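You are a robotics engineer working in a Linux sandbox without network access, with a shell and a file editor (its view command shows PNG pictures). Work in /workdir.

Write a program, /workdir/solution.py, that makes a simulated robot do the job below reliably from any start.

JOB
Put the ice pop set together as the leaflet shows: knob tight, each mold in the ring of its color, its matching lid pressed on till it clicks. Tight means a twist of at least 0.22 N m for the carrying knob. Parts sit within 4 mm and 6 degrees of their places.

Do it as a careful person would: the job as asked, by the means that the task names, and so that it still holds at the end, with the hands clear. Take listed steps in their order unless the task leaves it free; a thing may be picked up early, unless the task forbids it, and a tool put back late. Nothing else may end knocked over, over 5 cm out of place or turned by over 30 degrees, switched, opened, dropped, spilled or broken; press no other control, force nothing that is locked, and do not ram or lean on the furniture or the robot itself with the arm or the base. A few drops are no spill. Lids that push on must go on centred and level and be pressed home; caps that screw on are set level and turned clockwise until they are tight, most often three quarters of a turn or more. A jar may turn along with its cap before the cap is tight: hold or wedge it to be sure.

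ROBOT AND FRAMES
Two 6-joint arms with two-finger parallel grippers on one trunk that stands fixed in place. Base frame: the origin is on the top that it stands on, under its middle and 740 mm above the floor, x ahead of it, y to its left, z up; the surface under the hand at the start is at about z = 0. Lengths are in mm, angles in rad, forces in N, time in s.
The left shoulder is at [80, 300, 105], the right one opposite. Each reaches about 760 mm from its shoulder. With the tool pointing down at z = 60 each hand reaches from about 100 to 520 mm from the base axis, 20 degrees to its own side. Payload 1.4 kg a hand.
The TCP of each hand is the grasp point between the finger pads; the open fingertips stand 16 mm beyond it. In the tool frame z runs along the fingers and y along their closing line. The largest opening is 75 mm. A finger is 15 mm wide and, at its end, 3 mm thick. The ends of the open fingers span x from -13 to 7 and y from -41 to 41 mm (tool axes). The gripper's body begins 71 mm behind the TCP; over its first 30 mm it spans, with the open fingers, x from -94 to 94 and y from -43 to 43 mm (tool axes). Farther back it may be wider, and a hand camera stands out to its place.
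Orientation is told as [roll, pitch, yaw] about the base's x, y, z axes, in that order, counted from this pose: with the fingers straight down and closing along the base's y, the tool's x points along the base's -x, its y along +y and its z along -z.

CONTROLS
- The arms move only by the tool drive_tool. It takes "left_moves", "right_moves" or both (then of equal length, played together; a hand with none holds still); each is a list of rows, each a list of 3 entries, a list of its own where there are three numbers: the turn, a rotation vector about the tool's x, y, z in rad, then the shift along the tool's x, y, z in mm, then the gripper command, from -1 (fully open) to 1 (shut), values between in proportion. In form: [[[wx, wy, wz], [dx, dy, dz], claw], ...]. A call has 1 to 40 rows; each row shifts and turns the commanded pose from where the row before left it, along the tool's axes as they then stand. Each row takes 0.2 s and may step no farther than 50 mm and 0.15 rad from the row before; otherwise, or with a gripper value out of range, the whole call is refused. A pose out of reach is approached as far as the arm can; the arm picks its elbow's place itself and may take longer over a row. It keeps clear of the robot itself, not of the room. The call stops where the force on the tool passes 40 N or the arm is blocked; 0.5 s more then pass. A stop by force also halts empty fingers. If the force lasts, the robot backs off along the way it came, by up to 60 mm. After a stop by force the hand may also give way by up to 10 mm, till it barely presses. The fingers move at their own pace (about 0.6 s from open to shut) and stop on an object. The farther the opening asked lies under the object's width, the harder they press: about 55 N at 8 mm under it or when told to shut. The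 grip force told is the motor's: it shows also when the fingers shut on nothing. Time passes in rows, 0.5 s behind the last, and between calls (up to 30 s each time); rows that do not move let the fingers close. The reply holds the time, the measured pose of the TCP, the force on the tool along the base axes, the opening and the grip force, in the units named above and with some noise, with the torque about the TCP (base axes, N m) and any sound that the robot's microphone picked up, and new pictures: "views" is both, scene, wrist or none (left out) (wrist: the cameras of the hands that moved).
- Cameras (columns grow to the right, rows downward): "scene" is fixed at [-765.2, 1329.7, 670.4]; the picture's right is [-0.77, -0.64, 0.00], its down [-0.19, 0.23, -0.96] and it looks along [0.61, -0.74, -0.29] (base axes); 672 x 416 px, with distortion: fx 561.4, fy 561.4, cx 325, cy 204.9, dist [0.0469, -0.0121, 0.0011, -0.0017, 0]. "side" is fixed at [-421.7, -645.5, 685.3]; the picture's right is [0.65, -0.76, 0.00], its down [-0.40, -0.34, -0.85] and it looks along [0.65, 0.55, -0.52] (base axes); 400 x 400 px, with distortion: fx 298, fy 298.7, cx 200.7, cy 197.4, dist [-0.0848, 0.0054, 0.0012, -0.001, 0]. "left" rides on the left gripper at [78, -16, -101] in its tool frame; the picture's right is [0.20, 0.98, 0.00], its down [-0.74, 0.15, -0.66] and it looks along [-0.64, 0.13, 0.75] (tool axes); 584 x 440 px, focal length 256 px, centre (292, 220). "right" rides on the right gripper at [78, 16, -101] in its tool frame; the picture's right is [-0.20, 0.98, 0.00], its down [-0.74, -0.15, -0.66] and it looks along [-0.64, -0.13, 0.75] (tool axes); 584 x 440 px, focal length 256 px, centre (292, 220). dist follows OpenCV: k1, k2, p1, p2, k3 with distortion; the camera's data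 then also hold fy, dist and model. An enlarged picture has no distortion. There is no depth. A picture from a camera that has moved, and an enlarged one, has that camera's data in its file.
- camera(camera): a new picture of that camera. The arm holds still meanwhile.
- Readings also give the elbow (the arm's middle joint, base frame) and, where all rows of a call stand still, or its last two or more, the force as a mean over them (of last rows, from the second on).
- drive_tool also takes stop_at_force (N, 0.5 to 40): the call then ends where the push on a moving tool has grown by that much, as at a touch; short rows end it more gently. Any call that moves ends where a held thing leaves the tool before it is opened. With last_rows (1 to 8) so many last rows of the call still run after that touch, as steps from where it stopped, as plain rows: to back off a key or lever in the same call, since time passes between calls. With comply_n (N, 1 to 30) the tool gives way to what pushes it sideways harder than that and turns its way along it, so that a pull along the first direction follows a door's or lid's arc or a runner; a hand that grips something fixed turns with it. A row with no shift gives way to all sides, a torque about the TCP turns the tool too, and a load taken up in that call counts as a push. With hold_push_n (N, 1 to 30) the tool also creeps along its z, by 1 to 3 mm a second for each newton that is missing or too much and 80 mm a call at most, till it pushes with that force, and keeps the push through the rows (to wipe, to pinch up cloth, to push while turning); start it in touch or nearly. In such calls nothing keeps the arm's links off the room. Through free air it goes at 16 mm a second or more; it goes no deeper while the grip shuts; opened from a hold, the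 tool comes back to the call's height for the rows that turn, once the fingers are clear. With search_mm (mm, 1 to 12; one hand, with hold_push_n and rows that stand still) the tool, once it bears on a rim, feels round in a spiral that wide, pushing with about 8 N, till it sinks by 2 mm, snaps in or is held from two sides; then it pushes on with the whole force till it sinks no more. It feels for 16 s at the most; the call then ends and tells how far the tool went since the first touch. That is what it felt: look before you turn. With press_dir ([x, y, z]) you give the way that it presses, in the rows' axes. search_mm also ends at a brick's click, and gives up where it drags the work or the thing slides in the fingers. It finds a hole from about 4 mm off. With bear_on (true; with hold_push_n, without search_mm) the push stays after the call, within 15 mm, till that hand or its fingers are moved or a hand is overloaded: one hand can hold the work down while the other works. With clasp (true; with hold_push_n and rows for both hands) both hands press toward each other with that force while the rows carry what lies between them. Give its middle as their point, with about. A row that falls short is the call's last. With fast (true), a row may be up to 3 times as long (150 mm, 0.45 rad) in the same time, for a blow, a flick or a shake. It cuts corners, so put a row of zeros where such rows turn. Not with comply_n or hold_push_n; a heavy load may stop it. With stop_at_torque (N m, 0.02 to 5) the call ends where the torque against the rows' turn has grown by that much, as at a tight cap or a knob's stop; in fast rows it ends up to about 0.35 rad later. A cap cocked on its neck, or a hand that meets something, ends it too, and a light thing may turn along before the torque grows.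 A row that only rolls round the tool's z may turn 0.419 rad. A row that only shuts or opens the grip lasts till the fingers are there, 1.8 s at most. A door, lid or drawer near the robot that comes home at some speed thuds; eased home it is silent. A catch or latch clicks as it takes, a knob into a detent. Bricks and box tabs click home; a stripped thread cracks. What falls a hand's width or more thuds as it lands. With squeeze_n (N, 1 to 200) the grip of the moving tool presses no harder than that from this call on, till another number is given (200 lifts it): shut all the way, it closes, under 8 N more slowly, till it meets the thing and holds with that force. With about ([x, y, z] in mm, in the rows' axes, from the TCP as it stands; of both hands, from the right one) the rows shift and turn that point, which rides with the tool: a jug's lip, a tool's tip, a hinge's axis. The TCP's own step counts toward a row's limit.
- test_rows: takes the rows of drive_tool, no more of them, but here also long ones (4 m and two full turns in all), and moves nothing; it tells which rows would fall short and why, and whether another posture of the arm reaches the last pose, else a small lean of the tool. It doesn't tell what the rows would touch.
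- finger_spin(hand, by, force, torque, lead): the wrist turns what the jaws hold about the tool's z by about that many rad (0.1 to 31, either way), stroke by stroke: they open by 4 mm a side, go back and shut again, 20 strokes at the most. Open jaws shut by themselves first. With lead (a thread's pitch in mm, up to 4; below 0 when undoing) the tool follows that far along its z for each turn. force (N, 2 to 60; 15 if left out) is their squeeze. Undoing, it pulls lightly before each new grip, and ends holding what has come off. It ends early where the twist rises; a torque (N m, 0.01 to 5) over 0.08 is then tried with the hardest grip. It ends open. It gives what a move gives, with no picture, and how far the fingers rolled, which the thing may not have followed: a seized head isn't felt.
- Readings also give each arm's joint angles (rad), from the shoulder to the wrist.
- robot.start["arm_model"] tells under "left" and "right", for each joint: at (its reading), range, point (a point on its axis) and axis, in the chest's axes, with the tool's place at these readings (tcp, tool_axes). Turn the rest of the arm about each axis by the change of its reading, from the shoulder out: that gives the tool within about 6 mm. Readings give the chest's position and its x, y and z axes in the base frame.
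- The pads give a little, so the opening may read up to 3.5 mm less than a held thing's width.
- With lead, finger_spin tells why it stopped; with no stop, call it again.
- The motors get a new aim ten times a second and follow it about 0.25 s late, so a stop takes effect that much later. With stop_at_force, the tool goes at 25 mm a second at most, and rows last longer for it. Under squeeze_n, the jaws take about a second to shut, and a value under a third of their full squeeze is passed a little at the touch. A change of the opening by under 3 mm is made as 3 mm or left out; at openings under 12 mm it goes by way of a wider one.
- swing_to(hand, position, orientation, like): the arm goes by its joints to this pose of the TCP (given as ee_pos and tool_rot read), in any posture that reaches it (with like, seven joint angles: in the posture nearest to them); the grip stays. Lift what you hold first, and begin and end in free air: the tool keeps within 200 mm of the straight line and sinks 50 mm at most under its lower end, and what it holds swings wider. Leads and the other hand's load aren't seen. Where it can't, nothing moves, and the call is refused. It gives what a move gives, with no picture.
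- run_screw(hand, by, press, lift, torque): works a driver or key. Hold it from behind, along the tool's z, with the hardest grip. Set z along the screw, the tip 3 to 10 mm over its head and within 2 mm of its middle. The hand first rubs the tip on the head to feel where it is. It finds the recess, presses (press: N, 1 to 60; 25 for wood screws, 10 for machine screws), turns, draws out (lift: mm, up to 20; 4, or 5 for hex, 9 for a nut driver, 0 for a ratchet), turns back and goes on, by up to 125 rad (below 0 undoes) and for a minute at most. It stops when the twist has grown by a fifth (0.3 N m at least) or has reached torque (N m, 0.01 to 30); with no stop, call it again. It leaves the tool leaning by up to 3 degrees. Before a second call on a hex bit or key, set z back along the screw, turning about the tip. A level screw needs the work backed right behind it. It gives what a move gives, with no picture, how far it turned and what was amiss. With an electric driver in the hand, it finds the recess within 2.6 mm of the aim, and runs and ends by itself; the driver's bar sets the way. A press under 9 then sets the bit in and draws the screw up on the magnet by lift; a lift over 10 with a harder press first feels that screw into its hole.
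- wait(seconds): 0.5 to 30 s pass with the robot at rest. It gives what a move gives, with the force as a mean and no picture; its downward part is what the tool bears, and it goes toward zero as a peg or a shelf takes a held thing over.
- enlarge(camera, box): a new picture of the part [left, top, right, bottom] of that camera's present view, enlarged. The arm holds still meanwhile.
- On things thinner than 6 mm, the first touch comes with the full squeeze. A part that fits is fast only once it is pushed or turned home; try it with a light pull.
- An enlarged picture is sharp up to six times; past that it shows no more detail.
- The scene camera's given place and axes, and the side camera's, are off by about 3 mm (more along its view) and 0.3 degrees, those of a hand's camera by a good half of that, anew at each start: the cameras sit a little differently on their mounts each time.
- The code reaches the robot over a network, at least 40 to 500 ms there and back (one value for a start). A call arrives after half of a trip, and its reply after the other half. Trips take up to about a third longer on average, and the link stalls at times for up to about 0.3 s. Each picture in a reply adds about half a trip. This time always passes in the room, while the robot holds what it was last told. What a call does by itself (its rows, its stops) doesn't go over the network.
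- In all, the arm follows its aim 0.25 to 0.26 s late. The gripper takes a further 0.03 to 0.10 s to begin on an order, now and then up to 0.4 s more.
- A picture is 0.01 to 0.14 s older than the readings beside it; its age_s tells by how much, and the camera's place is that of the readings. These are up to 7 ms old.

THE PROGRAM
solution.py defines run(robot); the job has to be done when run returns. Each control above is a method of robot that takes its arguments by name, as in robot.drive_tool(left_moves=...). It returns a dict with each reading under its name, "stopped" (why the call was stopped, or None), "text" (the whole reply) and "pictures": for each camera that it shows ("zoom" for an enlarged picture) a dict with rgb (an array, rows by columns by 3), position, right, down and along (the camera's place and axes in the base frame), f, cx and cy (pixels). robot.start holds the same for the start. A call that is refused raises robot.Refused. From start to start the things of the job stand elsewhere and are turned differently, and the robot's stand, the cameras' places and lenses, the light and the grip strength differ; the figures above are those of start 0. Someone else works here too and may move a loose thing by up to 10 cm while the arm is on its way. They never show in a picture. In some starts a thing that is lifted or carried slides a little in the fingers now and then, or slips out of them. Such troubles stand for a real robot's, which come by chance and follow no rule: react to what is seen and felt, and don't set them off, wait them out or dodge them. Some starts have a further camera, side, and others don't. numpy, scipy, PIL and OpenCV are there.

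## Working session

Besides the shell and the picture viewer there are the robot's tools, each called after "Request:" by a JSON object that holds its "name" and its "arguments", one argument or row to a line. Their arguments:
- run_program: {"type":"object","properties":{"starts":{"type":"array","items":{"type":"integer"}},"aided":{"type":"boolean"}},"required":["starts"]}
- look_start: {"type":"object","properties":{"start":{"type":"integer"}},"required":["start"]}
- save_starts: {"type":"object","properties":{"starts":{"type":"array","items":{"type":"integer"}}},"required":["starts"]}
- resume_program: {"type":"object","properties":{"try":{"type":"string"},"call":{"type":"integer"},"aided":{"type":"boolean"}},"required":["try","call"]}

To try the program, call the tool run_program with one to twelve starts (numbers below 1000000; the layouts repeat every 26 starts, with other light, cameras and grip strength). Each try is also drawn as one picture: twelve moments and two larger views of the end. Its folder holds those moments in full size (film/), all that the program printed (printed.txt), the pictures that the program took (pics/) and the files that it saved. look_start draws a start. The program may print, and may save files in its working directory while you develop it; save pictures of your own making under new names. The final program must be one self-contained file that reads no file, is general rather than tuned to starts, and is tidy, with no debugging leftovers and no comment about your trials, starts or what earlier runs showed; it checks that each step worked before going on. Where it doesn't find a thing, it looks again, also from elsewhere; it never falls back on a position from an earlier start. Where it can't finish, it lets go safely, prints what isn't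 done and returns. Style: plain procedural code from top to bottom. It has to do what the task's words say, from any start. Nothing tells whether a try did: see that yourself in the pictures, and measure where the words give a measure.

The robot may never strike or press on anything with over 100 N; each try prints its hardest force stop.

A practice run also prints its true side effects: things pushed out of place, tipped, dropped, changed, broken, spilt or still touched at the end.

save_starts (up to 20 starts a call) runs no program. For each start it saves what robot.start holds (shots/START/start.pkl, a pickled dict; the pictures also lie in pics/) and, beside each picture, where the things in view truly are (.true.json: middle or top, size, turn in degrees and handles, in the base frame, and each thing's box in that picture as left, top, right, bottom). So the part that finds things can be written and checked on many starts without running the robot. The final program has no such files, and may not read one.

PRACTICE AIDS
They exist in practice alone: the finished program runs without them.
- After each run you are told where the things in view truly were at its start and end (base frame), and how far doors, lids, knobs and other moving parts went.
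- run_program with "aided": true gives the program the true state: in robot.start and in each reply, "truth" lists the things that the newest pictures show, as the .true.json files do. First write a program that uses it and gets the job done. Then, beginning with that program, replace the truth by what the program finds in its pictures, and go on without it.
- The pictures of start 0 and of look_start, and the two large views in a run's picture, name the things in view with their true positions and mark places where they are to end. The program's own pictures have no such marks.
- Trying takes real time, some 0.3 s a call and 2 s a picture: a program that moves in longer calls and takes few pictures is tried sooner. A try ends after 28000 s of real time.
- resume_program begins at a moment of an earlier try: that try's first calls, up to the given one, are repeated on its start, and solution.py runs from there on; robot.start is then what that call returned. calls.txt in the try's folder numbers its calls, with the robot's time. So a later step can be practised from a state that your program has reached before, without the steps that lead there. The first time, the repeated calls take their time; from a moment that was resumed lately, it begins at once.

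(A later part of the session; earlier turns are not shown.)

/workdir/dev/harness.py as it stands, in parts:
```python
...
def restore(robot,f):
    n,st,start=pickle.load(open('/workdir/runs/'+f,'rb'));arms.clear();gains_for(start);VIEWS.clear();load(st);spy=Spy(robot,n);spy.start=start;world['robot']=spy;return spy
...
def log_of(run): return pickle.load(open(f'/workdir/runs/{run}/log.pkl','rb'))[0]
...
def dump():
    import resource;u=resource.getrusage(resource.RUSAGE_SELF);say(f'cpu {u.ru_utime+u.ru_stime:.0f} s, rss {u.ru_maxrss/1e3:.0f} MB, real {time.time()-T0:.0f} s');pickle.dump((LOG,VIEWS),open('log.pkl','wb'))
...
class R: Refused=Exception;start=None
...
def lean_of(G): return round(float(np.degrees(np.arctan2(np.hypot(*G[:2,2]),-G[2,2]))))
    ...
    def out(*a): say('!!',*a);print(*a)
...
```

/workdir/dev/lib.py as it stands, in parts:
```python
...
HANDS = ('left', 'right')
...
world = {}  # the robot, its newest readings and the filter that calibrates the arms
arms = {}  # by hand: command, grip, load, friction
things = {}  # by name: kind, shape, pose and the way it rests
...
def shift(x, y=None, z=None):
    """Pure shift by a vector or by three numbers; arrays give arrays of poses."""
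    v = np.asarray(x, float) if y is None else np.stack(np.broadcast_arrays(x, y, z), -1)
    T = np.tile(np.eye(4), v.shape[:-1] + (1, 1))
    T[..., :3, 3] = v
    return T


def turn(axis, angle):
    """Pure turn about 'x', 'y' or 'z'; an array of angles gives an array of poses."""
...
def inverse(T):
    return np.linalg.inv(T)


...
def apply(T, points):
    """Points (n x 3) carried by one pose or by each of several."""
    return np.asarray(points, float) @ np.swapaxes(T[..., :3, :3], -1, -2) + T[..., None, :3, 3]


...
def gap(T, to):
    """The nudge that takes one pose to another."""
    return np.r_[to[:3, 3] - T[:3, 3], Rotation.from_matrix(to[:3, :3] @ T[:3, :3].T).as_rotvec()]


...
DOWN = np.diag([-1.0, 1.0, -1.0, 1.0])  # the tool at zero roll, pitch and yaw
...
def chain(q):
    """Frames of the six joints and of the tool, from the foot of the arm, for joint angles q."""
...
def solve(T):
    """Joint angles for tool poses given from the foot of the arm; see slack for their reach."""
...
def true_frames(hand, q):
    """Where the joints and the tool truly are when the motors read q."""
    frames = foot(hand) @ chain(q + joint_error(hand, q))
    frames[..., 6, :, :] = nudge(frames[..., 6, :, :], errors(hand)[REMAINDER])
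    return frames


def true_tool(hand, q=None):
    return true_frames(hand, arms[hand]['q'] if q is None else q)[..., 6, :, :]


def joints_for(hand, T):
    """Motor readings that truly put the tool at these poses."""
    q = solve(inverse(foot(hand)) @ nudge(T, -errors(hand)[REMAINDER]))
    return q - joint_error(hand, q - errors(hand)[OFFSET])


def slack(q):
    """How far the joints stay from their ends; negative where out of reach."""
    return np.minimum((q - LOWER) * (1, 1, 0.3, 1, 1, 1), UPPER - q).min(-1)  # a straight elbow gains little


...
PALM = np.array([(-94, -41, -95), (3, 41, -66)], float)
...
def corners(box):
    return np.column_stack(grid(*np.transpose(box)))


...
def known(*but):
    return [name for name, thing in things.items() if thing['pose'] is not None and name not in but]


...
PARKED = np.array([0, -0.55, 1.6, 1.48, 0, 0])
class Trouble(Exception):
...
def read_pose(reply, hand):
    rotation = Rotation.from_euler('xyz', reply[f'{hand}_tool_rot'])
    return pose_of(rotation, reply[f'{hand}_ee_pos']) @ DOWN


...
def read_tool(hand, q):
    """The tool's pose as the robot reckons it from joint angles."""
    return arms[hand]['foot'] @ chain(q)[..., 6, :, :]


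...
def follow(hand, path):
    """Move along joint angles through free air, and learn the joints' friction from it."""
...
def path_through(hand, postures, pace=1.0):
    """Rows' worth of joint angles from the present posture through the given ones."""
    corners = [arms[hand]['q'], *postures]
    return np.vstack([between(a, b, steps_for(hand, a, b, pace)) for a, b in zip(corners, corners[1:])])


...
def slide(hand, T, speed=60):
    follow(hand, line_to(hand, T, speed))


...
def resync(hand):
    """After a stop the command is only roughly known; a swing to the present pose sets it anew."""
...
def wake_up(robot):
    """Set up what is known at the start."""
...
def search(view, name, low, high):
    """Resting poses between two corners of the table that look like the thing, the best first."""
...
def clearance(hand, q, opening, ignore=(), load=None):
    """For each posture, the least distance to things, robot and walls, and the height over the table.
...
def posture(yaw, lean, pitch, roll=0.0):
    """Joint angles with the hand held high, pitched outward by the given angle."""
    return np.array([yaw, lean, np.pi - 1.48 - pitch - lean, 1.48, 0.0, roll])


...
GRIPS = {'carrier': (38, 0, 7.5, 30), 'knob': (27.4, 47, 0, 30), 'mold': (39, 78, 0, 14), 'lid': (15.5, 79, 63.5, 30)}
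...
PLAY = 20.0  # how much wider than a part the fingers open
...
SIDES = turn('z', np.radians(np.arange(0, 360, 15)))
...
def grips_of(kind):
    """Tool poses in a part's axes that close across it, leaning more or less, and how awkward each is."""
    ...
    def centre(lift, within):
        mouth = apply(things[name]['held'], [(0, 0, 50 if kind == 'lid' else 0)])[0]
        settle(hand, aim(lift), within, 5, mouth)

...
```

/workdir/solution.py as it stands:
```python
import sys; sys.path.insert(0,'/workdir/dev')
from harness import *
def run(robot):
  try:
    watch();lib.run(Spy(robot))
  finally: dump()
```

```bash
cd /workdir/dev && cat > t27.py <<'E'
"why no grip: t27.py run ck name"
from harness import *
def why(name,grips,width,P=None):
    P=things[name]['pose'] if P is None else P
    for hand in HANDS:
        tools=P@grips;ok=(tools[:,2,2]<-0.2)&(np.abs(tools[:,2,1])<0.55)
        sl=np.min([slack(joints_for(hand,shift(0,0,l)@tools)) for l in (0,30,66)],0);s0=slack(joints_for(hand,tools))
        idx=np.flatnonzero(ok&(s0>0));print(' ',hand,'orient',ok.sum(),'ik0',len(idx),'ik66',(ok&(sl>0.02)).sum())
        if not len(idx): continue
        q=joints_for(hand,tools[idx]);op=width+PLAY
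        res={'self':clearance(hand,q,op,list(things))[0],'table':clearance(hand,q,op,list(things))[1]*3}
        for o in known(name):
            r=clearance(hand,q,op,[k for k in things if k!=o])[0]
            if (r<res['self']-.1).any(): res[o]=np.where(r<res['self']-.1,r,25)
        tot=np.min(list(res.values()),0)
        for k in np.argsort(-tot)[:3]:
            print('    lean',lean_of(grips[idx[k]]),'down',round(float(np.degrees(np.arccos(-tools[idx[k],2,2])))),'q',q[k],'sl %.2f %.2f'%(s0[idx[k]],sl[idx[k]]),{o:round(float(r[k]),1) for o,r in res.items() if r[k]<12})
if __name__=='__main__':
  for run,ck,name in [('026_start8','orange_mold','yellow mold'),('026_start14','orange_lid','yellow lid'),('026_start21','orange_lid','yellow lid'),('026_start16','carrier','knob'),('026_start17','carrier','knob'),('013_start11','survey','blue lid')]:
    restore(R(),f'{run}/ck_{ck}.pkl');P=things[name]['pose'];print(run,name,centre(name),'axis',P[:3,2],'leaflet',things['leaflet']['pose'][:3,3],world['bounds'].ravel())
    leans,_=grips_of(things[name]['kind']);why(name,(SIDES@leans[:,None]).reshape(-1,4,4),GRIPS[things[name]['kind']][0])
  print(true_frames('left',PARKED)[:,:3,3])
E
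OMP_NUM_THREADS=1 python t27.py
```

```text
026_start8 yellow mold [ 30.18 130.61  16.76] axis [-0.54 -0.84  0.05] leaflet [549.1  -73.2    2.85] [   0.   -675.    765.91  540.  ]
  left orient 150 ik0 54 ik66 40
    lean 105 down 18 q [-1.82 -0.35  2.5   0.68 -0.1  -0.32] sl 0.56 0.54 {'self': 0.4}
    lean 98 down 18 q [-2.07 -0.25  2.44  0.72  0.25 -0.11] sl 0.51 0.51 {'self': 2.3, 'table': -1.7}
    lean 105 down 23 q [-1.61 -0.2   2.41  0.77 -0.39 -0.49] sl 0.59 0.47 {'self': 3.9, 'table': -4.0}
  right orient 150 ik0 63 ik66 55
    lean 60 down 27 q [ 1.76  0.35  1.81  0.63 -0.26 -0.8 ] sl 0.41 0.35 {'self': 2.3}
    lean 68 down 20 q [ 1.72  0.42  1.68  0.77 -0.16 -0.79] sl 0.37 0.31 {'self': 1.1}
    lean 90 down 15 q [ 1.69  0.92  0.89  1.53 -0.1  -0.79] sl 0.00 -0.33 {'self': 0.9, 'table': 1.8}
026_start14 yellow lid [ 178.88 -282.11   17.65] axis [-0.38 -0.87  0.32] leaflet [ 557.36 -168.78    2.17] [   0.   -775.    767.14  440.  ]
  left orient 134 ik0 3 ik66 1
    lean 105 down 37 q [-1.43  0.98  0.81  0.65 -0.11 -0.43] sl 0.11 -0.06 {'self': -46.9}
    lean 105 down 45 q [-1.51  0.86  1.12  0.34  0.16 -0.45] sl 0.20 0.13 {'self': -49.4}
    lean 98 down 40 q [-1.53  1.01  0.8   0.64  0.23 -0.41] sl 0.10 -0.06 {'self': -56.6}
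  right orient 134 ik0 94 ik66 53
    lean 75 down 29 q [ 0.01 -0.06  2.4   1.25  0.14  1.06] sl 0.29 -0.01 {}
    lean 68 down 28 q [-0.11 -0.13  2.43  1.25  0.2   1.15] sl 0.29 -0.01 {}
    lean 60 down 29 q [-0.23 -0.17  2.45  1.25  0.27  1.25] sl 0.28 -0.01 {}
026_start21 yellow lid [159.41 300.75  17.97] axis [-0.09  0.94  0.32] leaflet [548.08 279.54   0.96] [   0. -470.  750.  740.]
  left orient 134 ik0 95 ik66 40
    lean 23 down 49 q [ 1.16  0.28  2.42  1.21 -0.32  0.39] sl 0.32 0.02 {}
    lean 30 down 43 q [ 1.07  0.18  2.43  1.23 -0.21  0.71] sl 0.31 -0.00 {}
    lean 30 down 41 q [ 1.13  0.13  2.46  1.19 -0.29  0.46] sl 0.35 0.03 {}
  right orient 134 ik0 0 ik66 0
026_start16 knob [ 601.22 -363.44   15.43] axis [ 0.22 -0.97 -0.08] leaflet [563.03 -88.87   2.34] [   0. -675.  760.  535.]
  left orient 140 ik0 0 ik66 0
  right orient 140 ik0 29 ik66 22
    lean 98 down 15 q [-0.08  0.82  1.13  0.9   0.02  1.85] sl 0.20 0.12 {'table': -6.2, 'leaflet': -2.7}
    lean 90 down 16 q [-0.27  1.12  0.57  1.23  0.19 -1.1 ] sl 0.04 -0.06 {'table': -6.5}
    lean 98 down 15 q [-0.23  0.99  0.81  1.06  0.06 -1.14] sl 0.11 -0.06 {'table': -6.8}
026_start17 knob [ 472.96 -473.59   15.15] axis [ 0.98  0.16 -0.08] leaflet [ 544.96 -116.01    4.78] [   0.   -720.    758.67  490.  ]
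  left orient 140 ik0 0 ik66 0
  right orient 140 ik0 20 ik66 15
    lean 105 down 10 q [-0.37  0.8   1.11  1.09  0.08  0.53] sl 0.20 0.11 {'table': 8.2, 'orange mold': -4.9}
    lean 120 down 25 q [-0.43  0.57  1.52  0.69  0.23  0.54] sl 0.32 0.26 {'table': 3.9, 'orange mold': -5.0}
    lean 98 down 3 q [-0.35  0.96  0.82  1.33  0.01  0.51] sl 0.11 -0.21 {'table': 11.1, 'orange mold': -5.4}
013_start11 blue lid [198.91 329.71  25.81] axis [-0.42 -0.79 -0.44] leaflet [549.1  136.26  -0.62] [   0. -475.  745.  740.]
  left orient 72 ik0 50 ik66 45
    lean 105 down 18 q [-0.59 -0.34  2.58  1.08  0.16 -1.36] sl 0.46 0.15 {'self': 10.3, 'table': -7.1, 'holder': -6.9}
    lean 98 down 23 q [-0.73 -0.27  2.6   1.06  0.24 -1.21] sl 0.46 0.15 {'self': 10.2, 'table': -7.8, 'holder': -4.0, 'yellow lid': 1.3}
    lean 90 down 26 q [-1.03 -0.48  2.74  1.02  0.39 -0.98] sl 0.32 0.18 {'self': -8.0, 'table': 4.8}
  right orient 72 ik0 24 ik66 22
    lean 75 down 43 q [ 1.31  0.94  1.03  0.45  0.1  -0.22] sl 0.17 0.10 {'self': 5.6, 'table': -15.4, 'holder': -6.7, 'yellow lid': 0.6}
    lean 68 down 51 q [ 1.32  0.84  1.29  0.16  0.06 -0.24] sl 0.25 0.21 {'self': 6.0, 'table': -15.5, 'holder': -3.9, 'yellow lid': -3.9}
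    lean 75 down 41 q [ 1.39  1.01  0.86  0.61 -0.2  -0.22] sl 0.12 0.01 {'self': -17.0, 'table': -2.7}
[[ 76.24 298.03  99.71]
 [ 96.24 298.4  100.06]
 [-43.95 293.97 323.73]
 [139.06 296.04 497.3 ]
 [176.43 297.26 433.44]
 [176.43 297.26 433.44]
 [222.48 297.15 267.7 ]]
```

View /workdir/runs/026_start14/film.png

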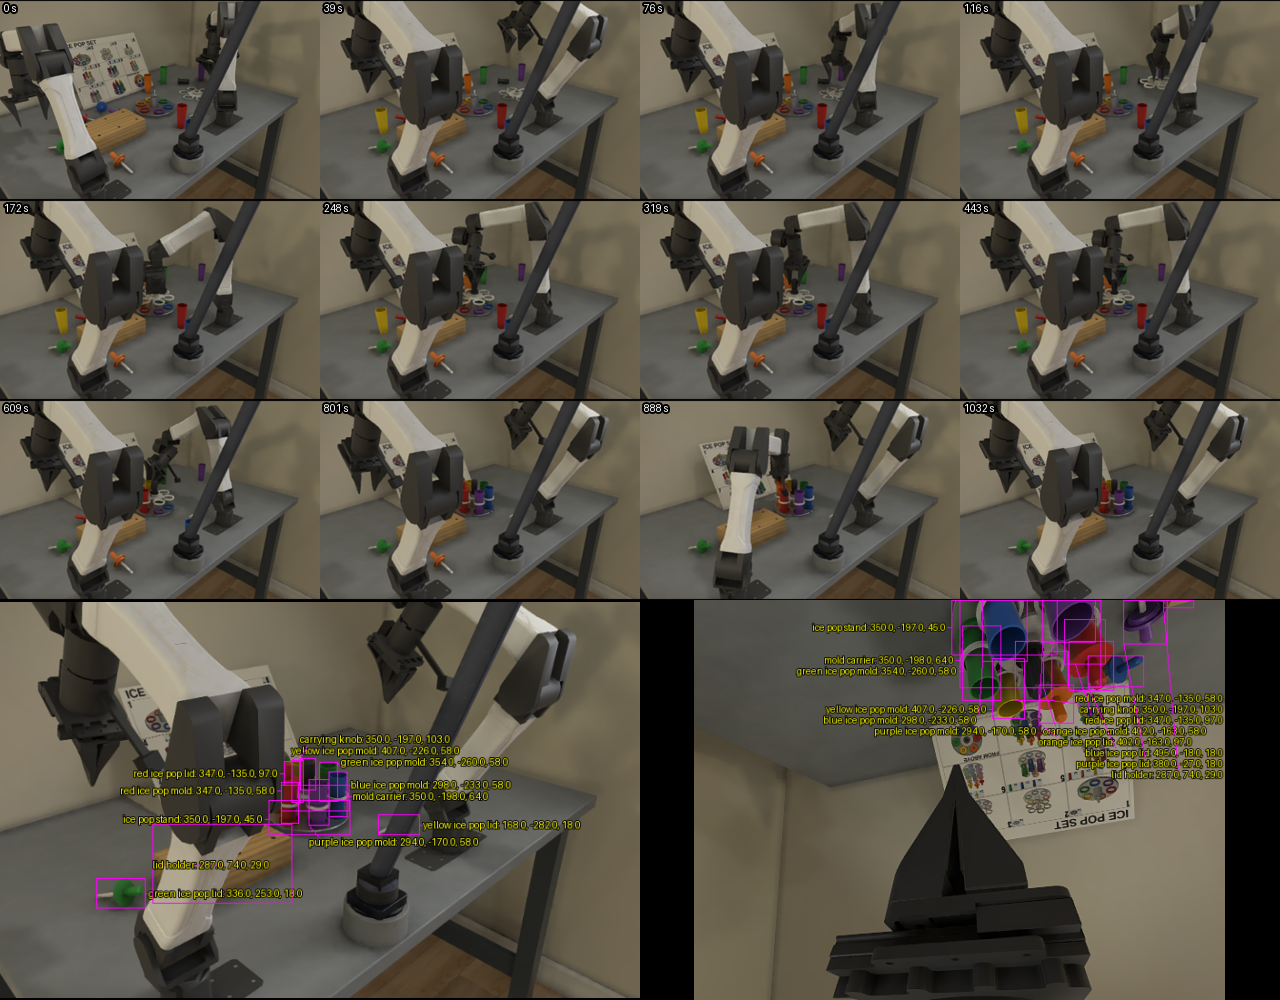

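```bash
cd /workdir && sed -n 8,70p runs/026_start15/log.txt | cut -c1-150; echo; grep -n -A12 "red lid \[" runs/026_start20/log.txt | cut -c1-150 | head -50
```

```text
  49     89      glance True True [ 0.53 19.88  0.  ] 
  51     92      glance True True [ 0.16 -0.34  0.  ] 
  55     96      glance True True [0.21 0.08 0.  ] 
  55     96 == checkpoint carrier
  55     96 knob [ 374. -628.   16.] tilt 94 v2 right lean 105 via [ 163. -445.   16.] tilt 94
  65    116    held 27.4 [-4.85 -0.88 -0.79 -0.01  0.01  0.01]
  73    128 knob [ 163. -445.   16.] tilt 92 v2 right lean 53 
  83    156 !! the fingers missed the knob
  87    160    study knob right [ 162. -445.   16.] tilt 92 v2
  87    160 knob [ 162. -445.   16.] tilt 92 v2 right lean 53 
  96    172 !! the fingers missed the knob
 100    176    study knob right [ 162. -445.   16.] tilt 92 v2
 100    176 knob [ 162. -445.   16.] tilt 92 v2 right lean 53 
 109    188 !! the fingers missed the knob
 113    193    study knob right [ 162. -445.   15.] tilt 92 v2
 113    193 knob [ 162. -445.   15.] tilt 92 v2 right lean 53 
 122    207 !! the fingers missed the knob
 126    211    study knob right [ 163. -445.   15.] tilt 92 v2
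 126    211 knob [ 163. -445.   15.] tilt 92 v2 right lean 53 
 135    226 !! the fingers missed the knob
 139    230    study knob right [ 163. -445.   15.] tilt 92 v2
 139    230 knob [ 163. -445.   15.] tilt 92 v2 right lean 45 
 141    237    # drive_tool stopped in row 6 (right hand): the force on the tool passed its limit at 51 N (the readings are from after the []
 141    237 !! the right arm was stopped: stopped in row 6 (right hand): the force on the tool passed its limit at 51 N (the readings are from after t
 143    238 knob [ 163. -445.   15.] tilt 92 v2 right lean 53 
 166    340 !! the fingers missed the knob
 170    345    study knob right [ 163. -446.   15.] tilt 92 v1
 172    346    study knob right [ 163. -446.   15.] tilt 92 v1
 174    349    study knob right [ 163. -446.   15.] tilt 92 v1
 174    349    lose knob [ 163. -446.   15.] tilt 92 v1
 176    350    study knob right None
 180    357    study knob left None
 184    370    study knob right None
 187    374    study knob left None
 191    380    study knob right None
 194    385    study knob left None
 197    390    study knob right None
 199    391    study knob right None
 202    400    study knob left None
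 205    407    study knob left None
 208    411    study knob right None
 210    412    study knob right None
 212    413    study knob right None
 215    417    study knob left None
 218    421    study knob left None
 218    421 !! the knob is nowhere to be seen
 221    427 !! not done: knob, red mold, orange mold, yellow mold, green mold, blue mold, purple mold, red lid, orange lid, yellow lid, green lid, blu
 221    427 cpu 42 s, rss 1620 MB, real 758 s

141: 484    855 red lid [381. 340.  18.] tilt 72 v5 left lean 53 
142- 496    877    held 14.6 [-0.44 -0.31 -0.57  0.01  0.01  0.02]
143- 497    879    # drive_tool stopped in row 4 (left hand): the held thing left the tool; the commanded pose is now the measured one []
144- 497    879 !! the left arm was stopped: stopped in row 4 (left hand): the held thing left the tool; the commanded pose is now the measured one
145: 498    880    lose red lid [386. 315. 136.] tilt 79 v6
146- 498    880 orange lid [126. -59.  18.] tilt 72 v4 right lean 38 
147- 507    898    held 14.2 [-1.96 -0.23 -0.54  0.01  0.01  0.01]
148- 510    909      glance True True [ 3.01 68.99  0.01] 
149- 513    913      glance True True [ 0.9  12.14  0.01] 
150- 517    918      glance True True [2.18 1.14 0.42] 
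151- 519    921      glance True True [ 3.23 14.53  0.01] 
152- 526    929      glance True True [6.34 6.11 0.03] 
153- 528    931      glance True True [ 2.01 15.06  0.01] 
154- 535    940      glance True True [4.63 6.11 0.02] 
155- 539    944      glance True True [0.21 4.35 0.06] 
156- 541    951      glance True True [0.77 0.54 0.01] 
157- 546    959    round orange lid right lean 15
--
176: 612   1068 red lid [297. 313.  18.] tilt 71 v2 left lean 90 via [ 147. -104.   18.] tilt 71
177- 620   1083    held 14.5 [-1.32 -0.2  -1.66 -0.01 -0.   -0.01]
178: 629   1102 red lid [ 148. -104.   17.] tilt 71 v2 right lean 30 
179- 641   1143 !! the fingers missed the red lid
180- 644   1151    study red lid right [ 148. -104.   17.] tilt 71 v2
181: 644   1151 red lid [ 148. -104.   17.] tilt 71 v2 right lean 30 
182- 657   1199 !! the fingers missed the red lid
183- 660   1204    study red lid right [ 147. -104.   16.] tilt 71 v2
184: 660   1204 red lid [ 147. -104.   16.] tilt 71 v2 right lean 30 
185- 672   1228 !! the fingers missed the red lid
186- 676   1232    study red lid right [ 148. -105.   16.] tilt 71 v2
187: 676   1232 red lid [ 148. -105.   16.] tilt 71 v2 right lean 30 
188- 688   1252 !! the fingers missed the red lid
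189- 692   1257    study red lid right [ 147. -104.   16.] tilt 72 v2
190: 692   1257 red lid [ 147. -104.   16.] tilt 72 v2 right lean 23 
191- 704   1278 !! the fingers missed the red lid
192- 708   1283    study red lid right [ 148. -105.   16.] tilt 72 v2
193: 708   1283 red lid [ 148. -105.   16.] tilt 72 v2 right lean 38 
194- 720   1325 !! the fingers missed the red lid
195- 723   1332    study red lid right [ 148. -105.   16.] tilt 72 v2
196: 723   1332 red lid [ 148. -105.   16.] tilt 72 v2 right lean 38 
197- 735   1375 !! the fingers missed the red lid
198- 739   1386 !! not done: red lid, green lid, blue lid, purple lid
199- 739   1386 cpu 82 s, rss 1206 MB, real 3112 s
```

```bash
cd /workdir/dev && cat > cl.py <<'E'
"calls: cl.py run first last"
from harness import *
run=sys.argv[1];L=log_of(run);restore(R(),f'{run}/ck_survey.pkl')
for n,k,a,r,st in L:
    if int(sys.argv[2])<=n<=int(sys.argv[3]):
        h=a.get('hand') or a.get('camera') or ('left' if 'left_moves' in a else 'right')
        if 'clock' not in r: print(n,k);continue
        q=solve(inverse(arms[h]['foot'])@read_pose(r,h));nx=[l for l in L if l[0]==n+1]
        cmd=nx[0][4][h]['command'] if nx else q
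        print(n,k[:5],len(a.get(h+'_moves',[])),r['clock'],np.array(r[h+'_ee_pos']).round(),'q',q,'cmd-q',((cmd-q)*1e3).round().astype(int),'F',np.array(r[h+'_wrist_force']).round().astype(int),'op',r[h+'_opening'],(r.get('stopped') or '')[:60],r.get('heard') or '',[l for l in r['text'].split('\n') if re.search('short|clear|reach|itself',l)])
E
OMP_NUM_THREADS=1 python cl.py 026_start15 73 84;OMP_NUM_THREADS=1 python cl.py 026_start15 139 143; OMP_NUM_THREADS=1 python cl.py 026_start20 629 641; python - <<'E'
import sys;sys.path.insert(0,'/workdir/dev')
from harness import *
L=log_of('026_start15');print([l[3]['text'] for l in L if l[0]==76][0])
E
```

```text
73 camera
74 drive 40 137.8 [ 142. -447.   98.] q [-1.91 -0.32  2.45  1.25  0.61 -1.08] cmd-q [1149  111 -282   58 -739 1789] F [ 0 -1  0] op 74.9   []
75 drive 4 139.2 [ 138. -449.   93.] q [-1.98 -0.3   2.49  1.24  0.64 -1.14] cmd-q [ -2   4   9 -10  12  -9] F [0 0 1] op 74.9   []
76 camera
77 drive 3 140.6 [ 137. -448.   88.] q [-1.99 -0.3   2.51  1.22  0.64 -1.14] cmd-q [ 0  5  7 -9 -4 -9] F [-1 -1  1] op 49.8   []
78 drive 7 141.8 [ 138. -448.   80.] q [-1.99 -0.28  2.54  1.18  0.64 -1.14] cmd-q [  -7  159  131 -283   10   11] F [ 0 -1  1] op 46.7   ["right hand out of reach, approached as far as the arm can: row 3 (row 3: the arm would meet the robot's body; short by 11.0 mm and 0.0 rad)"]
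79 drive 20 146.4 [ 138. -446.   79.] q [-1.99 -0.28  2.54  1.18  0.63 -1.14] cmd-q [  -7  184  145 -317   13   13] F [0 0 1] op 46.7   []
80 drive 20 151.1 [ 139. -444.   79.] q [-1.99 -0.28  2.54  1.2   0.63 -1.14] cmd-q [  -4  189  150 -334   13   11] F [0 0 1] op 46.7   []
81 drive 22 152.1 [ 148. -425.   91.] q [-1.98 -0.28  2.54  1.32  0.64 -1.14] cmd-q [ -10  189  154 -464    8   17] F [ 0 -1  1] op 46.7   ["right hand out of reach, approached as far as the arm can: row 2 (row 2: the arm would meet the robot's body; short by 12.0 mm and 0.07 rad)"]
82 drive 1 154.4 [ 148. -425.   91.] q [-1.98 -0.28  2.54  1.32  0.64 -1.14] cmd-q [ -11  192  153 -464   10   19] F [0 0 0] op 0.0   []
83 drive 1 155.6 [ 148. -425.   91.] q [-1.99 -0.28  2.54  1.32  0.64 -1.14] cmd-q [  -8  187  154 -466   10   14] F [ 2 -1  0] op 47.5   []
84 drive 6 156.4 [ 149. -424.   91.] q [-1.99 -0.28  2.54  1.33  0.64 -1.14] cmd-q [   7  -78 -144  200   11  -11] F [ 1  0 -1] op 47.5   ["right hand out of reach, approached as far as the arm can: row 1 (row 1: the arm would meet the robot's body; short by 38.0 mm and 0.052 rad)"]
139 camera
140 drive 40 235.1 [ 138. -419.   63.] q [-1.91 -0.28  2.55  1.22  0.49 -1.14] cmd-q [1243  166 -976  297 -522 -199] F [ 0 -2  0] op 74.5   ["right hand out of reach, approached as far as the arm can: row 1 (row 1: the arm would meet the robot's body; short by 23.0 mm and 0.14 rad)"]
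141 drive 10 236.7 [ 163. -414.   56.] q [-1.65 -0.51  2.63  1.1   0.46 -1.29] cmd-q [0 0 0 0 0 0] F [0 0 4] op 74.9 stopped in row 6 (right hand): the force on the tool passed   []
142 swing 0 237.5 [ 163. -414.   57.] q [-1.65 -0.51  2.62  1.1   0.46 -1.3 ] cmd-q [ 0  0  0 -2 -1  2] F [0 0 2] op 74.9   []
143 drive 6 238.5 [ 164. -415.   75.] q [-1.64 -0.55  2.57  1.17  0.46 -1.31] cmd-q [  36  -45 -219  256   -1  -36] F [ 0  1 -1] op 74.9   ["right hand out of reach, approached as far as the arm can: row 2 (row 2: the arm would meet the robot's body; short by 7.0 mm and 0.017 rad)"]
629 camera
630 drive 34 1110.2 [226. 301. 281.] q [ 0.01 -0.55  1.6   1.49 -0.   -0.  ] cmd-q [  2 -12  15   1  11   9] F [1 0 0] op 35.2   []
631 drive 1 1112.3 [225. 302. 281.] q [ 0.   -0.55  1.6   1.49  0.01  0.01] cmd-q [ 6 -7 12  0 -4 -3] F [-1 -1  0] op 0.0   []
632 drive 40 1121.4 [ 108. -106.  142.] q [ 2.09 -0.67  2.46  1.14 -0.67  1.56] cmd-q [-2084   111  -858   352   667 -1563] F [-1  1  2] op 75.0   []
633 drive 5 1123.1 [ 109. -114.   98.] q [ 2.11 -0.54  2.58  1.09 -0.67  1.58] cmd-q [-21   1   3 -12  -7  21] F [0 0 1] op 75.0   []
634 camera
635 drive 4 1125.1 [ 114. -116.   95.] q [ 2.09 -0.56  2.6   1.06 -0.68  1.57] cmd-q [-10   9   4 -15  -9  11] F [-2  0  1] op 45.0   []
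636 drive 7 1126.4 [ 115. -116.   81.] q [ 2.09 -0.54  2.65  0.99 -0.68  1.58] cmd-q [  -3  151  137 -269  -10    9] F [-1  0  1] op 35.0   ["right hand out of reach, approached as far as the arm can: row 3 (row 3: the arm would meet the robot's body; short by 8.0 mm and 0.0 rad)"]
637 drive 18 1130.7 [ 116. -118.   81.] q [ 2.09 -0.54  2.66  1.   -0.69  1.58] cmd-q [   8  175  157 -313   -5   11] F [0 0 1] op 35.0   []
638 drive 20 1135.3 [ 117. -120.   79.] q [ 2.1  -0.53  2.66  1.01 -0.69  1.57] cmd-q [   0  178  157 -325   -2   16] F [0 0 1] op 35.0   []
639 drive 19 1139.8 [ 120. -121.   80.] q [ 2.08 -0.54  2.66  1.01 -0.69  1.58] cmd-q [   3  189  163 -330    0    7] F [-1  0  0] op 35.0   []
640 drive 1 1141.9 [ 120. -121.   80.] q [ 2.09 -0.54  2.66  1.01 -0.69  1.58] cmd-q [   1  189  161 -329    2   10] F [0 0 0] op 0.0   []
641 drive 1 1143.2 [ 120. -121.   80.] q [ 2.09 -0.54  2.66  1.01 -0.69  1.58] cmd-q [   1  186  162 -330    2   11] F [0 0 0] op 35.0   []
taken
```

```bash
cd /workdir/dev && cat > t28.py <<'E'
from harness import *
restore(R(),'026_start15/ck_survey.pkl')
for q in ([-1.99,-0.28,2.54,1.18,0.64,-1.14],[-1.98,-0.28,2.54,1.32,0.64,-1.14],[-1.91,-0.28,2.55,1.22,0.49,-1.14],[-1.65,-0.51,2.63,1.1,0.46,-1.29],[2.09,-0.54,2.65,0.99,-0.68,1.58]):
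    F=arms['right']['foot']@chain(q);print('q',q,'\n  joints',F[:,:3,3].round().tolist())
    cam=(F[6]@arms['right']['mount'])[:3,3];print('  cam',cam.round(),'palm',apply(F[6],corners(PALM)).round().tolist())
print(arms['right']['foot'][:3,3])
import glob
for f in sorted(glob.glob('/workdir/runs/026_*')):
    run=f.split('/')[-1]
    try: L=log_of(run)
    except: continue
    for n,k,a,r,st in L:
        m=[l for l in r['text'].split('\n') if re.search('out of reach',l)]
        if m and not(run in('026_start15','026_start19','026_start20') and 'body' in m[0]): print(run,n,m[0][:4],m[0][58:170])
E
OMP_NUM_THREADS=1 python t28.py; ls /workdir/runs/026_start15/film
```

```text
q [-1.99, -0.28, 2.54, 1.18, 0.64, -1.14] 
  joints [[60.0, -300.0, 105.0], [52.0, -318.0, 105.0], [82.0, -252.0, 359.0], [-11.0, -459.0, 249.0], [-2.0, -439.0, 178.0], [-2.0, -439.0, 178.0], [138.0, -447.0, 79.0]]
  cam [ 131. -467.  206.] palm [[9.0, -397.0, 93.0], [27.0, -397.0, 71.0], [2.0, -478.0, 91.0], [21.0, -479.0, 68.0], [83.0, -404.0, 155.0], [101.0, -405.0, 133.0], [76.0, -486.0, 153.0], [95.0, -487.0, 131.0]]
q [-1.98, -0.28, 2.54, 1.32, 0.64, -1.14] 
  joints [[60.0, -300.0, 105.0], [52.0, -318.0, 105.0], [81.0, -251.0, 359.0], [-9.0, -460.0, 249.0], [3.0, -431.0, 182.0], [3.0, -431.0, 182.0], [149.0, -425.0, 91.0]]
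  cam [ 135. -461.  213.] palm [[18.0, -378.0, 104.0], [38.0, -375.0, 83.0], [13.0, -458.0, 90.0], [33.0, -456.0, 69.0], [89.0, -393.0, 168.0], [108.0, -390.0, 147.0], [84.0, -473.0, 155.0], [103.0, -471.0, 134.0]]
q [-1.91, -0.28, 2.55, 1.22, 0.49, -1.14] 
  joints [[60.0, -300.0, 105.0], [53.0, -319.0, 105.0], [78.0, -250.0, 359.0], [2.0, -463.0, 247.0], [11.0, -439.0, 177.0], [11.0, -439.0, 177.0], [138.0, -420.0, 63.0]]
  cam [ 149. -451.  187.] palm [[6.0, -388.0, 96.0], [22.0, -384.0, 72.0], [9.0, -469.0, 86.0], [25.0, -466.0, 62.0], [87.0, -391.0, 149.0], [103.0, -388.0, 125.0], [91.0, -473.0, 139.0], [106.0, -469.0, 115.0]]
q [-1.65, -0.51, 2.63, 1.1, 0.46, -1.29] 
  joints [[60.0, -300.0, 105.0], [58.0, -320.0, 105.0], [69.0, -191.0, 335.0], [50.0, -431.0, 259.0], [50.0, -425.0, 185.0], [50.0, -425.0, 185.0], [163.0, -412.0, 56.0]]
  cam [ 189. -418.  182.] palm [[31.0, -391.0, 97.0], [44.0, -390.0, 71.0], [45.0, -472.0, 101.0], [58.0, -471.0, 75.0], [116.0, -374.0, 140.0], [129.0, -373.0, 114.0], [130.0, -455.0, 144.0], [143.0, -454.0, 118.0]]
q [2.09, -0.54, 2.65, 0.99, -0.68, 1.58] 
  joints [[60.0, -300.0, 105.0], [50.0, -283.0, 105.0], [117.0, -400.0, 331.0], [-2.0, -191.0, 257.0], [-4.0, -189.0, 183.0], [-4.0, -189.0, 183.0], [114.0, -116.0, 82.0]]
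  cam [ 122. -135.  208.] palm [[-21.0, -147.0, 98.0], [-5.0, -138.0, 75.0], [20.0, -218.0, 95.0], [36.0, -208.0, 72.0], [46.0, -111.0, 159.0], [61.0, -102.0, 136.0], [87.0, -182.0, 156.0], [102.0, -172.0, 133.0]]
[  60. -300.  105.]
026_start15 173 righ  row 9 (row 9: joint 3, 6 at its end (1 is at the shoulder); short by 11.0 mm and 0.105 rad)
026_start15 175 righ  row 1 (row 1: joint 3, 6 at its end (1 is at the shoulder); short by 23.0 mm and 0.122 rad)
026_start15 177 righ  row 1 (row 1: joint 3, 6 at its end (1 is at the shoulder); short by 26.0 mm and 0.14 rad)
026_start15 182 righ  row 2 (row 2: joint 3, 6 at its end (1 is at the shoulder); short by 7.0 mm and 0.07 rad)
026_start15 185 righ  row 6 (row 6: joint 3 at its end (1 is at the shoulder); short by 18.0 mm and 0.122 rad)
026_start15 189 righ  row 1 (row 1: joint 3 at its end (1 is at the shoulder); short by 38.0 mm and 0.14 rad)
026_start15 192 righ  row 4 (row 4: joint 3 at its end (1 is at the shoulder); short by 17.0 mm and 0.122 rad)
026_start15 196 righ  row 1 (row 1: joint 3 at its end (1 is at the shoulder); short by 37.0 mm and 0.14 rad)
026_start15 198 righ  row 1 (row 1: joint 3 at its end (1 is at the shoulder); short by 13.0 mm and 0.122 rad)
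026_start15 200 righ  row 1 (row 1: joint 3 at its end (1 is at the shoulder); short by 28.0 mm and 0.122 rad)
026_start15 203 righ  row 1 (row 1: joint 3 at its end (1 is at the shoulder); short by 37.0 mm and 0.14 rad)
026_start15 207 righ  row 1 (row 1: joint 3 at its end (1 is at the shoulder); short by 37.0 mm and 0.14 rad)
026_start15 209 righ  row 1 (row 1: joint 3 at its end (1 is at the shoulder); short by 39.0 mm and 0.14 rad)
026_start15 211 righ  row 1 (row 1: joint 3 at its end (1 is at the shoulder); short by 17.0 mm and 0.122 rad)
026_start15 213 righ  row 1 (row 1: joint 3 at its end (1 is at the shoulder); short by 18.0 mm and 0.122 rad)
026_start15 216 righ  row 1 (row 1: joint 3 at its end (1 is at the shoulder); short by 38.0 mm and 0.14 rad)
026_start15 219 righ  row 1 (row 1: joint 3 at its end (1 is at the shoulder); short by 46.0 mm and 0.122 rad)
026_start15 221 righ  row 1 (row 1: joint 3 at its end (1 is at the shoulder); short by 35.0 mm and 0.035 rad)
026_start19 116 righ  row 1 (row 1: joint 4 at its end (1 is at the shoulder); short by 42.0 mm and 0.087 rad)
026_start19 122 righ  row 1 (row 1: joint 4 at its end (1 is at the shoulder); short by 22.0 mm and 0.105 rad)
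026_start19 123 righ  row 1 (row 1: joint 4 at its end (1 is at the shoulder); short by 14.0 mm and 0.087 rad)
026_start19 124 righ  row 1 (row 1: joint 4 at its end (1 is at the shoulder); short by 28.0 mm and 0.14 rad)
026_start19 125 righ  row 1 (row 1: joint 4 at its end (1 is at the shoulder); short by 22.0 mm and 0.105 rad)
026_start19 126 righ  row 1 (row 1: joint 4 at its end (1 is at the shoulder); short by 22.0 mm and 0.105 rad)
026_start19 129 righ  row 1 (row 1: joint 4 at its end (1 is at the shoulder); short by 48.0 mm and 0.087 rad)
026_start19 161 righ  row 12 (row 12: joint 4 at its end (1 is at the shoulder); short by 16.0 mm and 0.105 rad)
026_start19 164 righ  row 2 (row 2: joint 4 at its end (1 is at the shoulder); short by 29.0 mm and 0.14 rad)
026_start19 166 righ  row 5 (row 5: joint 4 at its end (1 is at the shoulder); short by 8.0 mm and 0.052 rad)
026_start19 167 righ  row 1 (row 1: joint 4 at its end (1 is at the shoulder); short by 11.0 mm and 0.087 rad)
026_start19 168 righ  row 2 (row 2: joint 4 at its end (1 is at the shoulder); short by 15.0 mm and 0.105 rad)
026_start19 170 righ  row 4 (row 4: joint 4 at its end (1 is at the shoulder); short by 12.0 mm and 0.07 rad)
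026_start19 172 righ  row 2 (row 2: joint 4 at its end (1 is at the shoulder); short by 19.0 mm and 0.105 rad)
026_start19 176 righ  row 3 (row 3: joint 4 at its end (1 is at the shoulder); short by 19.0 mm and 0.105 rad)
026_start19 179 righ  row 17 (row 17: joint 1 at its end (1 is at the shoulder); short by 4.0 mm and 0.035 rad)
026_start19 181 righ  row 2 (row 2: joint 1 at its end (1 is at the shoulder); short by 37.0 mm and 0.105 rad)
026_start19 183 righ  row 1 (row 1: joint 1 at its end (1 is at the shoulder); short by 38.0 mm and 0.105 rad)
026_start19 184 righ  row 2 (row 2: joint 1 at its end (1 is at the shoulder); short by 31.0 mm and 0.105 rad)
026_start19 186 righ  row 2 (row 2: joint 1 at its end (1 is at the shoulder); short by 30.0 mm and 0.087 rad)
026_start19 188 righ  row 3 (row 3: joint 1, 4 at its end (1 is at the shoulder); short by 27.0 mm and 0.122 rad)
026_start19 192 righ  row 1 (row 1: joint 1, 4 at its end (1 is at the shoulder); short by 35.0 mm and 0.052 rad)
026_start19 195 righ  row 1 (row 1: joint 1, 4 at its end (1 is at the shoulder); short by 35.0 mm and 0.105 rad)
026_start19 196 righ  row 1 (row 1: joint 1, 4 at its end (1 is at the shoulder); short by 4.0 mm and 0.035 rad)
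026_start19 198 righ  row 35 (row 35: joint 6 at its end (1 is at the shoulder); short by 32.0 mm and 0.087 rad)
026_start19 199 righ  row 1 (row 1: joint 6 at its end (1 is at the shoulder); short by 38.0 mm and 0.105 rad)
026_start20 642 righ  row 22 (row 22: joint 4 at its end (1 is at the shoulder); short by 5.0 mm and 0.052 rad)
026_start20 645 righ  row 5 (row 5: joint 4 at its end (1 is at the shoulder); short by 8.0 mm and 0.122 rad)
026_start20 647 righ  row 2 (row 2: joint 4 at its end (1 is at the shoulder); short by 26.0 mm and 0.122 rad)
026_start20 649 righ  row 5 (row 5: joint 4 at its end (1 is at the shoulder); short by 6.0 mm and 0.035 rad)
026_start20 650 righ  row 2 (row 2: joint 4 at its end (1 is at the shoulder); short by 43.0 mm and 0.14 rad)
026_start20 658 righ  row 10 (row 10: joint 4 at its end (1 is at the shoulder); short by 4.0 mm and 0.035 rad)
026_start20 661 righ  row 15 (row 15: joint 4, 6 at its end (1 is at the shoulder); short by 17.0 mm and 0.14 rad)
026_start20 663 righ  row 1 (row 1: joint 4, 6 at its end (1 is at the shoulder); short by 22.0 mm and 0.122 rad)
026_start20 664 righ  row 1 (row 1: joint 4, 6 at its end (1 is at the shoulder); short by 14.0 mm and 0.105 rad)
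026_start20 665 righ  row 2 (row 2: joint 4, 6 at its end (1 is at the shoulder); short by 20.0 mm and 0.105 rad)
026_start20 667 righ  row 3 (row 3: joint 4, 6 at its end (1 is at the shoulder); short by 24.0 mm and 0.14 rad)
026_start20 669 righ  row 2 (row 2: joint 4, 6 at its end (1 is at the shoulder); short by 15.0 mm and 0.087 rad)
026_start20 673 righ  row 1 (row 1: joint 4, 6 at its end (1 is at the shoulder); short by 16.0 mm and 0.052 rad)
026_start20 674 righ  row 1 (row 1: joint 4, 6 at its end (1 is at the shoulder); short by 4.0 mm and 0.035 rad)
026_start20 677 righ  row 1 (row 1: joint 4, 6 at its end (1 is at the shoulder); short by 8.0 mm and 0.14 rad)
026_start20 679 righ  row 1 (row 1: joint 4, 6 at its end (1 is at the shoulder); short by 11.0 mm and 0.122 rad)
026_start20 680 righ  row 1 (row 1: joint 4, 6 at its end (1 is at the shoulder); short by 19.0 mm and 0.122 rad)
026_start20 681 righ  row 2 (row 2: joint 4, 6 at its end (1 is at the shoulder); short by 22.0 mm and 0.122 rad)
026_start20 683 righ  row 3 (row 3: joint 4, 6 at its end (1 is at the shoulder); short by 19.0 mm and 0.122 rad)
026_start20 685 righ  row 2 (row 2: joint 4, 6 at its end (1 is at the shoulder); short by 15.0 mm and 0.087 rad)
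026_start20 689 righ  row 2 (row 2: joint 6 at its end (1 is at the shoulder); short by 31.0 mm and 0.07 rad)
026_start20 693 righ  row 2 (row 2: joint 6 at its end (1 is at the shoulder); short by 9.0 mm and 0.14 rad)
026_start20 695 righ  row 1 (row 1: joint 6 at its end (1 is at the shoulder); short by 18.0 mm and 0.105 rad)
026_start20 696 righ  row 1 (row 1: joint 6 at its end (1 is at the shoulder); short by 29.0 mm and 0.14 rad)
026_start20 697 righ  row 2 (row 2: joint 6 at its end (1 is at the shoulder); short by 22.0 mm and 0.122 rad)
026_start20 699 righ  row 3 (row 3: joint 4, 6 at its end (1 is at the shoulder); short by 8.0 mm and 0.07 rad)
026_start20 701 righ  row 2 (row 2: joint 4, 6 at its end (1 is at the shoulder); short by 12.0 mm and 0.07 rad)
026_start20 705 righ  row 3 (row 3: joint 6 at its end (1 is at the shoulder); short by 11.0 mm and 0.035 rad)
026_start20 709 righ  row 2 (row 2: joint 6 at its end (1 is at the shoulder); short by 10.0 mm and 0.122 rad)
026_start20 721 righ  row 19 (row 19: joint 4 at its end (1 is at the shoulder); short by 8.0 mm and 0.07 rad)
026_start20 724 righ  row 6 (row 6: joint 4 at its end (1 is at the shoulder); short by 17.0 mm and 0.14 rad)
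026_start20 726 righ  row 2 (row 2: joint 4 at its end (1 is at the shoulder); short by 35.0 mm and 0.035 rad)
026_start20 728 righ  row 2 (row 2: joint 4 at its end (1 is at the shoulder); short by 12.0 mm and 0.017 rad)
026_start20 729 righ  row 2 (row 2: joint 4 at its end (1 is at the shoulder); short by 45.0 mm and 0.052 rad)
026_start20 737 righ  row 22 (row 22: joint 4 at its end (1 is at the shoulder); short by 5.0 mm and 0.035 rad)
026_start7 356 righ  row 5 (row 5: the arm would meet the robot's body; short by 7.0 mm and 0.0 rad)
026_start7 361 righ  row 5 (row 5: joint 4 at its end (1 is at the shoulder); short by 5.0 mm and 0.0 rad)
00_0s.png
01_18s.png
02_43s.png
03_72s.png
04_106s.png
05_128s.png
06_165s.png
07_193s.png
08_243s.png
09_295s.png
10_372s.png
11_427s.png
```

```bash
cd /workdir && cat > dev/oracle.py <<'E'
import sys; sys.path.insert(0,'/workdir/dev')
from harness import *
def run(robot):
    wake_up(robot)
    for hand, arm in arms.items():
        slide(hand, shift(0, 0, 20) @ true_tool(hand))
        follow(hand, path_through(hand, [posture(arm['q'][0], 0.05, 0.5), PARKED]))
        resync(hand)
    rng=np.random.default_rng(int(robot.start['right_ee_pos'][0]*10));out=[];t0=time.time()
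    world['bounds']=np.array([(-900,-1200),(1200,1200)],float)
    hand='right';n=0
    while n<700 and time.time()-t0<500:
        hand=HANDS[n%2];s=1 if hand=='left' else -1
        where=rng.choice(4,p=[.45,.25,.15,.15])
        c=[(60,300*s),(0,0),(60,-300*s),(0,170*s)][where];a=rng.uniform(-1.9,1.9);r=rng.uniform(60,240)
        p=np.array([c[0]+r*np.cos(a),c[1]+r*np.sin(a),rng.uniform(10,110)])
        T=shift(p)@turn('z',rng.uniform(-np.pi,np.pi))@turn('y',rng.uniform(-1.0,1.0))@turn('x',rng.normal(0,.15))@DOWN
        poses=shift(0,0,np.linspace(120,0,25))@T
        Q=solve(inverse(arms[hand]['foot'])@poses);ok=slack(Q)>0.04
        k=len(ok)-np.cumprod(ok[::-1]).sum()
        if k>15: continue
        Q=Q[k:];room=clearance(hand,Q[-1:],40)[0][0]
        if room<-35 or (room>=19 and rng.random()<.5): continue
        hi=posture(Q[0,0],-0.3,0.5)
        path=np.vstack([np.linspace(arms[hand]['command'],hi,7)[1:],np.linspace(hi,Q[0],9)[1:],Q[1:]])
        Ts=read_tool(hand,np.vstack([arms[hand]['command'],path]));rows=[];claw=float(rng.choice([-1,0,1]))
        for A,B in zip(Ts,Ts[1:]):
            st=gap(A,B).reshape(2,3)@A[:3,:3];rows.append([st[1].tolist(),st[0].tolist(),claw])
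        try: rep=robot.test_rows(**{hand+'_moves':rows})
        except robot.Refused as e: rep=dict(text='REFUSED '+str(e))
        out.append((hand,path,claw,{k:v for k,v in rep.items() if k!='pictures'}));n+=1
    pickle.dump((out,{h:arms[h]['foot'] for h in HANDS}),open('oracle.pkl','wb'));print(n,time.time()-t0,out[0][3],robot.wait(seconds=.5)['clock'])
E
cp dev/oracle.py solution.py
```

```text
(no output)
```

Request:
{"name": "run_program", "arguments": {
  "starts": [15,4]
}}

```text
start 15: the program ran to its end; ended at 76 s after 707 calls; force stops 0; side effects: none; picture: runs/027_start15/film.png
truly, at the start (base frame, mm): ice pop stand middle [297.0, -179.0, 45.0], turned -179.0 degrees; mold carrier middle [227.0, -403.0, 9.0], turned -15.0 degrees; red ice pop mold middle [497.0, 33.0, 48.0], turned -101.0 degrees; orange ice pop mold middle [387.0, -329.0, 48.0], turned -24.0 degrees; yellow ice pop mold middle [477.0, -150.0, 48.0], turned 160.0 degrees; green ice pop mold middle [235.0, -657.0, 48.0], turned -74.0 degrees; blue ice pop mold middle [571.0, 78.0, 48.0], turned 5.0 degrees; purple ice pop mold middle [386.0, -424.0, 48.0], turned 173.0 degrees; carrying knob middle [363.0, -626.0, 16.0], turned -115.0 degrees; red ice pop lid middle [355.0, 113.0, 56.0], turned -82.0 degrees; orange ice pop lid middle [72.0, 107.0, 18.0], turned -53.0 degrees; yellow ice pop lid middle [524.0, 203.0, 18.0], turned -132.0 degrees; green ice pop lid middle [405.0, -10.0, 18.0], turned -101.0 degrees; blue ice pop lid middle [203.0, 247.0, 18.0], turned -70.0 degrees; purple ice pop lid middle [376.0, 264.0, 18.0], turned 129.0 degrees; ice pop leaflet middle [636.0, -190.0, 133.0], turned -89.0 degrees
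truly, at the end (base frame, mm): ice pop stand middle [297.0, -179.0, 45.0], turned -179.0 degrees; mold carrier middle [227.0, -403.0, 9.0], turned -15.0 degrees; red ice pop mold middle [497.0, 33.0, 48.0], turned -101.0 degrees; orange ice pop mold middle [387.0, -329.0, 48.0], turned -24.0 degrees; yellow ice pop mold middle [477.0, -150.0, 48.0], turned 160.0 degrees; green ice pop mold middle [235.0, -657.0, 48.0], turned -74.0 degrees; blue ice pop mold middle [571.0, 78.0, 48.0], turned 5.0 degrees; purple ice pop mold middle [386.0, -424.0, 48.0], turned 173.0 degrees; carrying knob middle [363.0, -626.0, 16.0], turned -115.0 degrees; red ice pop lid middle [355.0, 113.0, 56.0], turned -82.0 degrees; orange ice pop lid middle [72.0, 107.0, 18.0], turned -53.0 degrees; yellow ice pop lid middle [524.0, 203.0, 18.0], turned -132.0 degrees; green ice pop lid middle [405.0, -10.0, 18.0], turned -101.0 degrees; blue ice pop lid middle [203.0, 247.0, 18.0], turned -70.0 degrees; purple ice pop lid middle [376.0, 264.0, 18.0], turned 129.0 degrees; lid holder middle [287.0, 75.0, 29.0], turned -90.0 degrees
700 354.1094982624054 {'stopped': None, 'text': 'every row is in reach', 'every row is in reach': ''} 76.2

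start 4: the program ran to its end; ended at 138 s after 707 calls; force stops 0; side effects: none; picture: runs/027_start4/film.png
truly, at the start (base frame, mm): ice pop stand middle [340.0, -170.0, 45.0], turned -89.0 degrees; mold carrier middle [326.0, -404.0, 9.0], turned -79.0 degrees; red ice pop mold middle [476.0, -32.0, 48.0], turned 15.0 degrees; orange ice pop mold middle [155.0, -123.0, 48.0], turned -176.0 degrees; yellow ice pop mold middle [113.0, 156.0, 48.0], turned -1.0 degrees; green ice pop mold middle [465.0, -634.0, 48.0], turned 55.0 degrees; blue ice pop mold middle [472.0, 311.0, 48.0], turned -109.0 degrees; purple ice pop mold middle [483.0, -536.0, 48.0], turned -112.0 degrees; carrying knob middle [471.0, -419.0, 16.0], turned -5.0 degrees; red ice pop lid middle [377.0, 140.0, 18.0], turned 115.0 degrees; orange ice pop lid middle [422.0, 48.0, 18.0], turned -120.0 degrees; yellow ice pop lid middle [243.0, -37.0, 55.0], turned -91.0 degrees; green ice pop lid middle [111.0, 13.0, 18.0], turned -177.0 degrees; blue ice pop lid middle [324.0, 268.0, 18.0], turned -135.0 degrees; purple ice pop lid middle [557.0, 141.0, 18.0], turned 52.0 degrees; lid holder middle [287.0, 75.0, 29.0], turned -90.0 degrees
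truly, at the end (base frame, mm): ice pop stand middle [340.0, -170.0, 45.0], turned -89.0 degrees; mold carrier middle [326.0, -404.0, 9.0], turned -79.0 degrees; red ice pop mold middle [476.0, -32.0, 48.0], turned 15.0 degrees; orange ice pop mold middle [155.0, -123.0, 48.0], turned -176.0 degrees; yellow ice pop mold middle [113.0, 156.0, 48.0], turned -1.0 degrees; green ice pop mold middle [465.0, -634.0, 48.0], turned 55.0 degrees; blue ice pop mold middle [472.0, 311.0, 48.0], turned -109.0 degrees; purple ice pop mold middle [483.0, -536.0, 48.0], turned -112.0 degrees; carrying knob middle [471.0, -419.0, 16.0], turned -5.0 degrees; red ice pop lid middle [377.0, 140.0, 18.0], turned 115.0 degrees; orange ice pop lid middle [422.0, 48.0, 18.0], turned -120.0 degrees; yellow ice pop lid middle [243.0, -37.0, 55.0], turned -91.0 degrees; green ice pop lid middle [111.0, 13.0, 18.0], turned -177.0 degrees; blue ice pop lid middle [324.0, 268.0, 18.0], turned -135.0 degrees; purple ice pop lid middle [557.0, 141.0, 18.0], turned 52.0 degrees; lid holder middle [287.0, 75.0, 29.0], turned -90.0 degrees
700 446.25189232826233 {'stopped': None, 'text': 'every row is in reach', 'every row is in reach': ''} 137.8
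```

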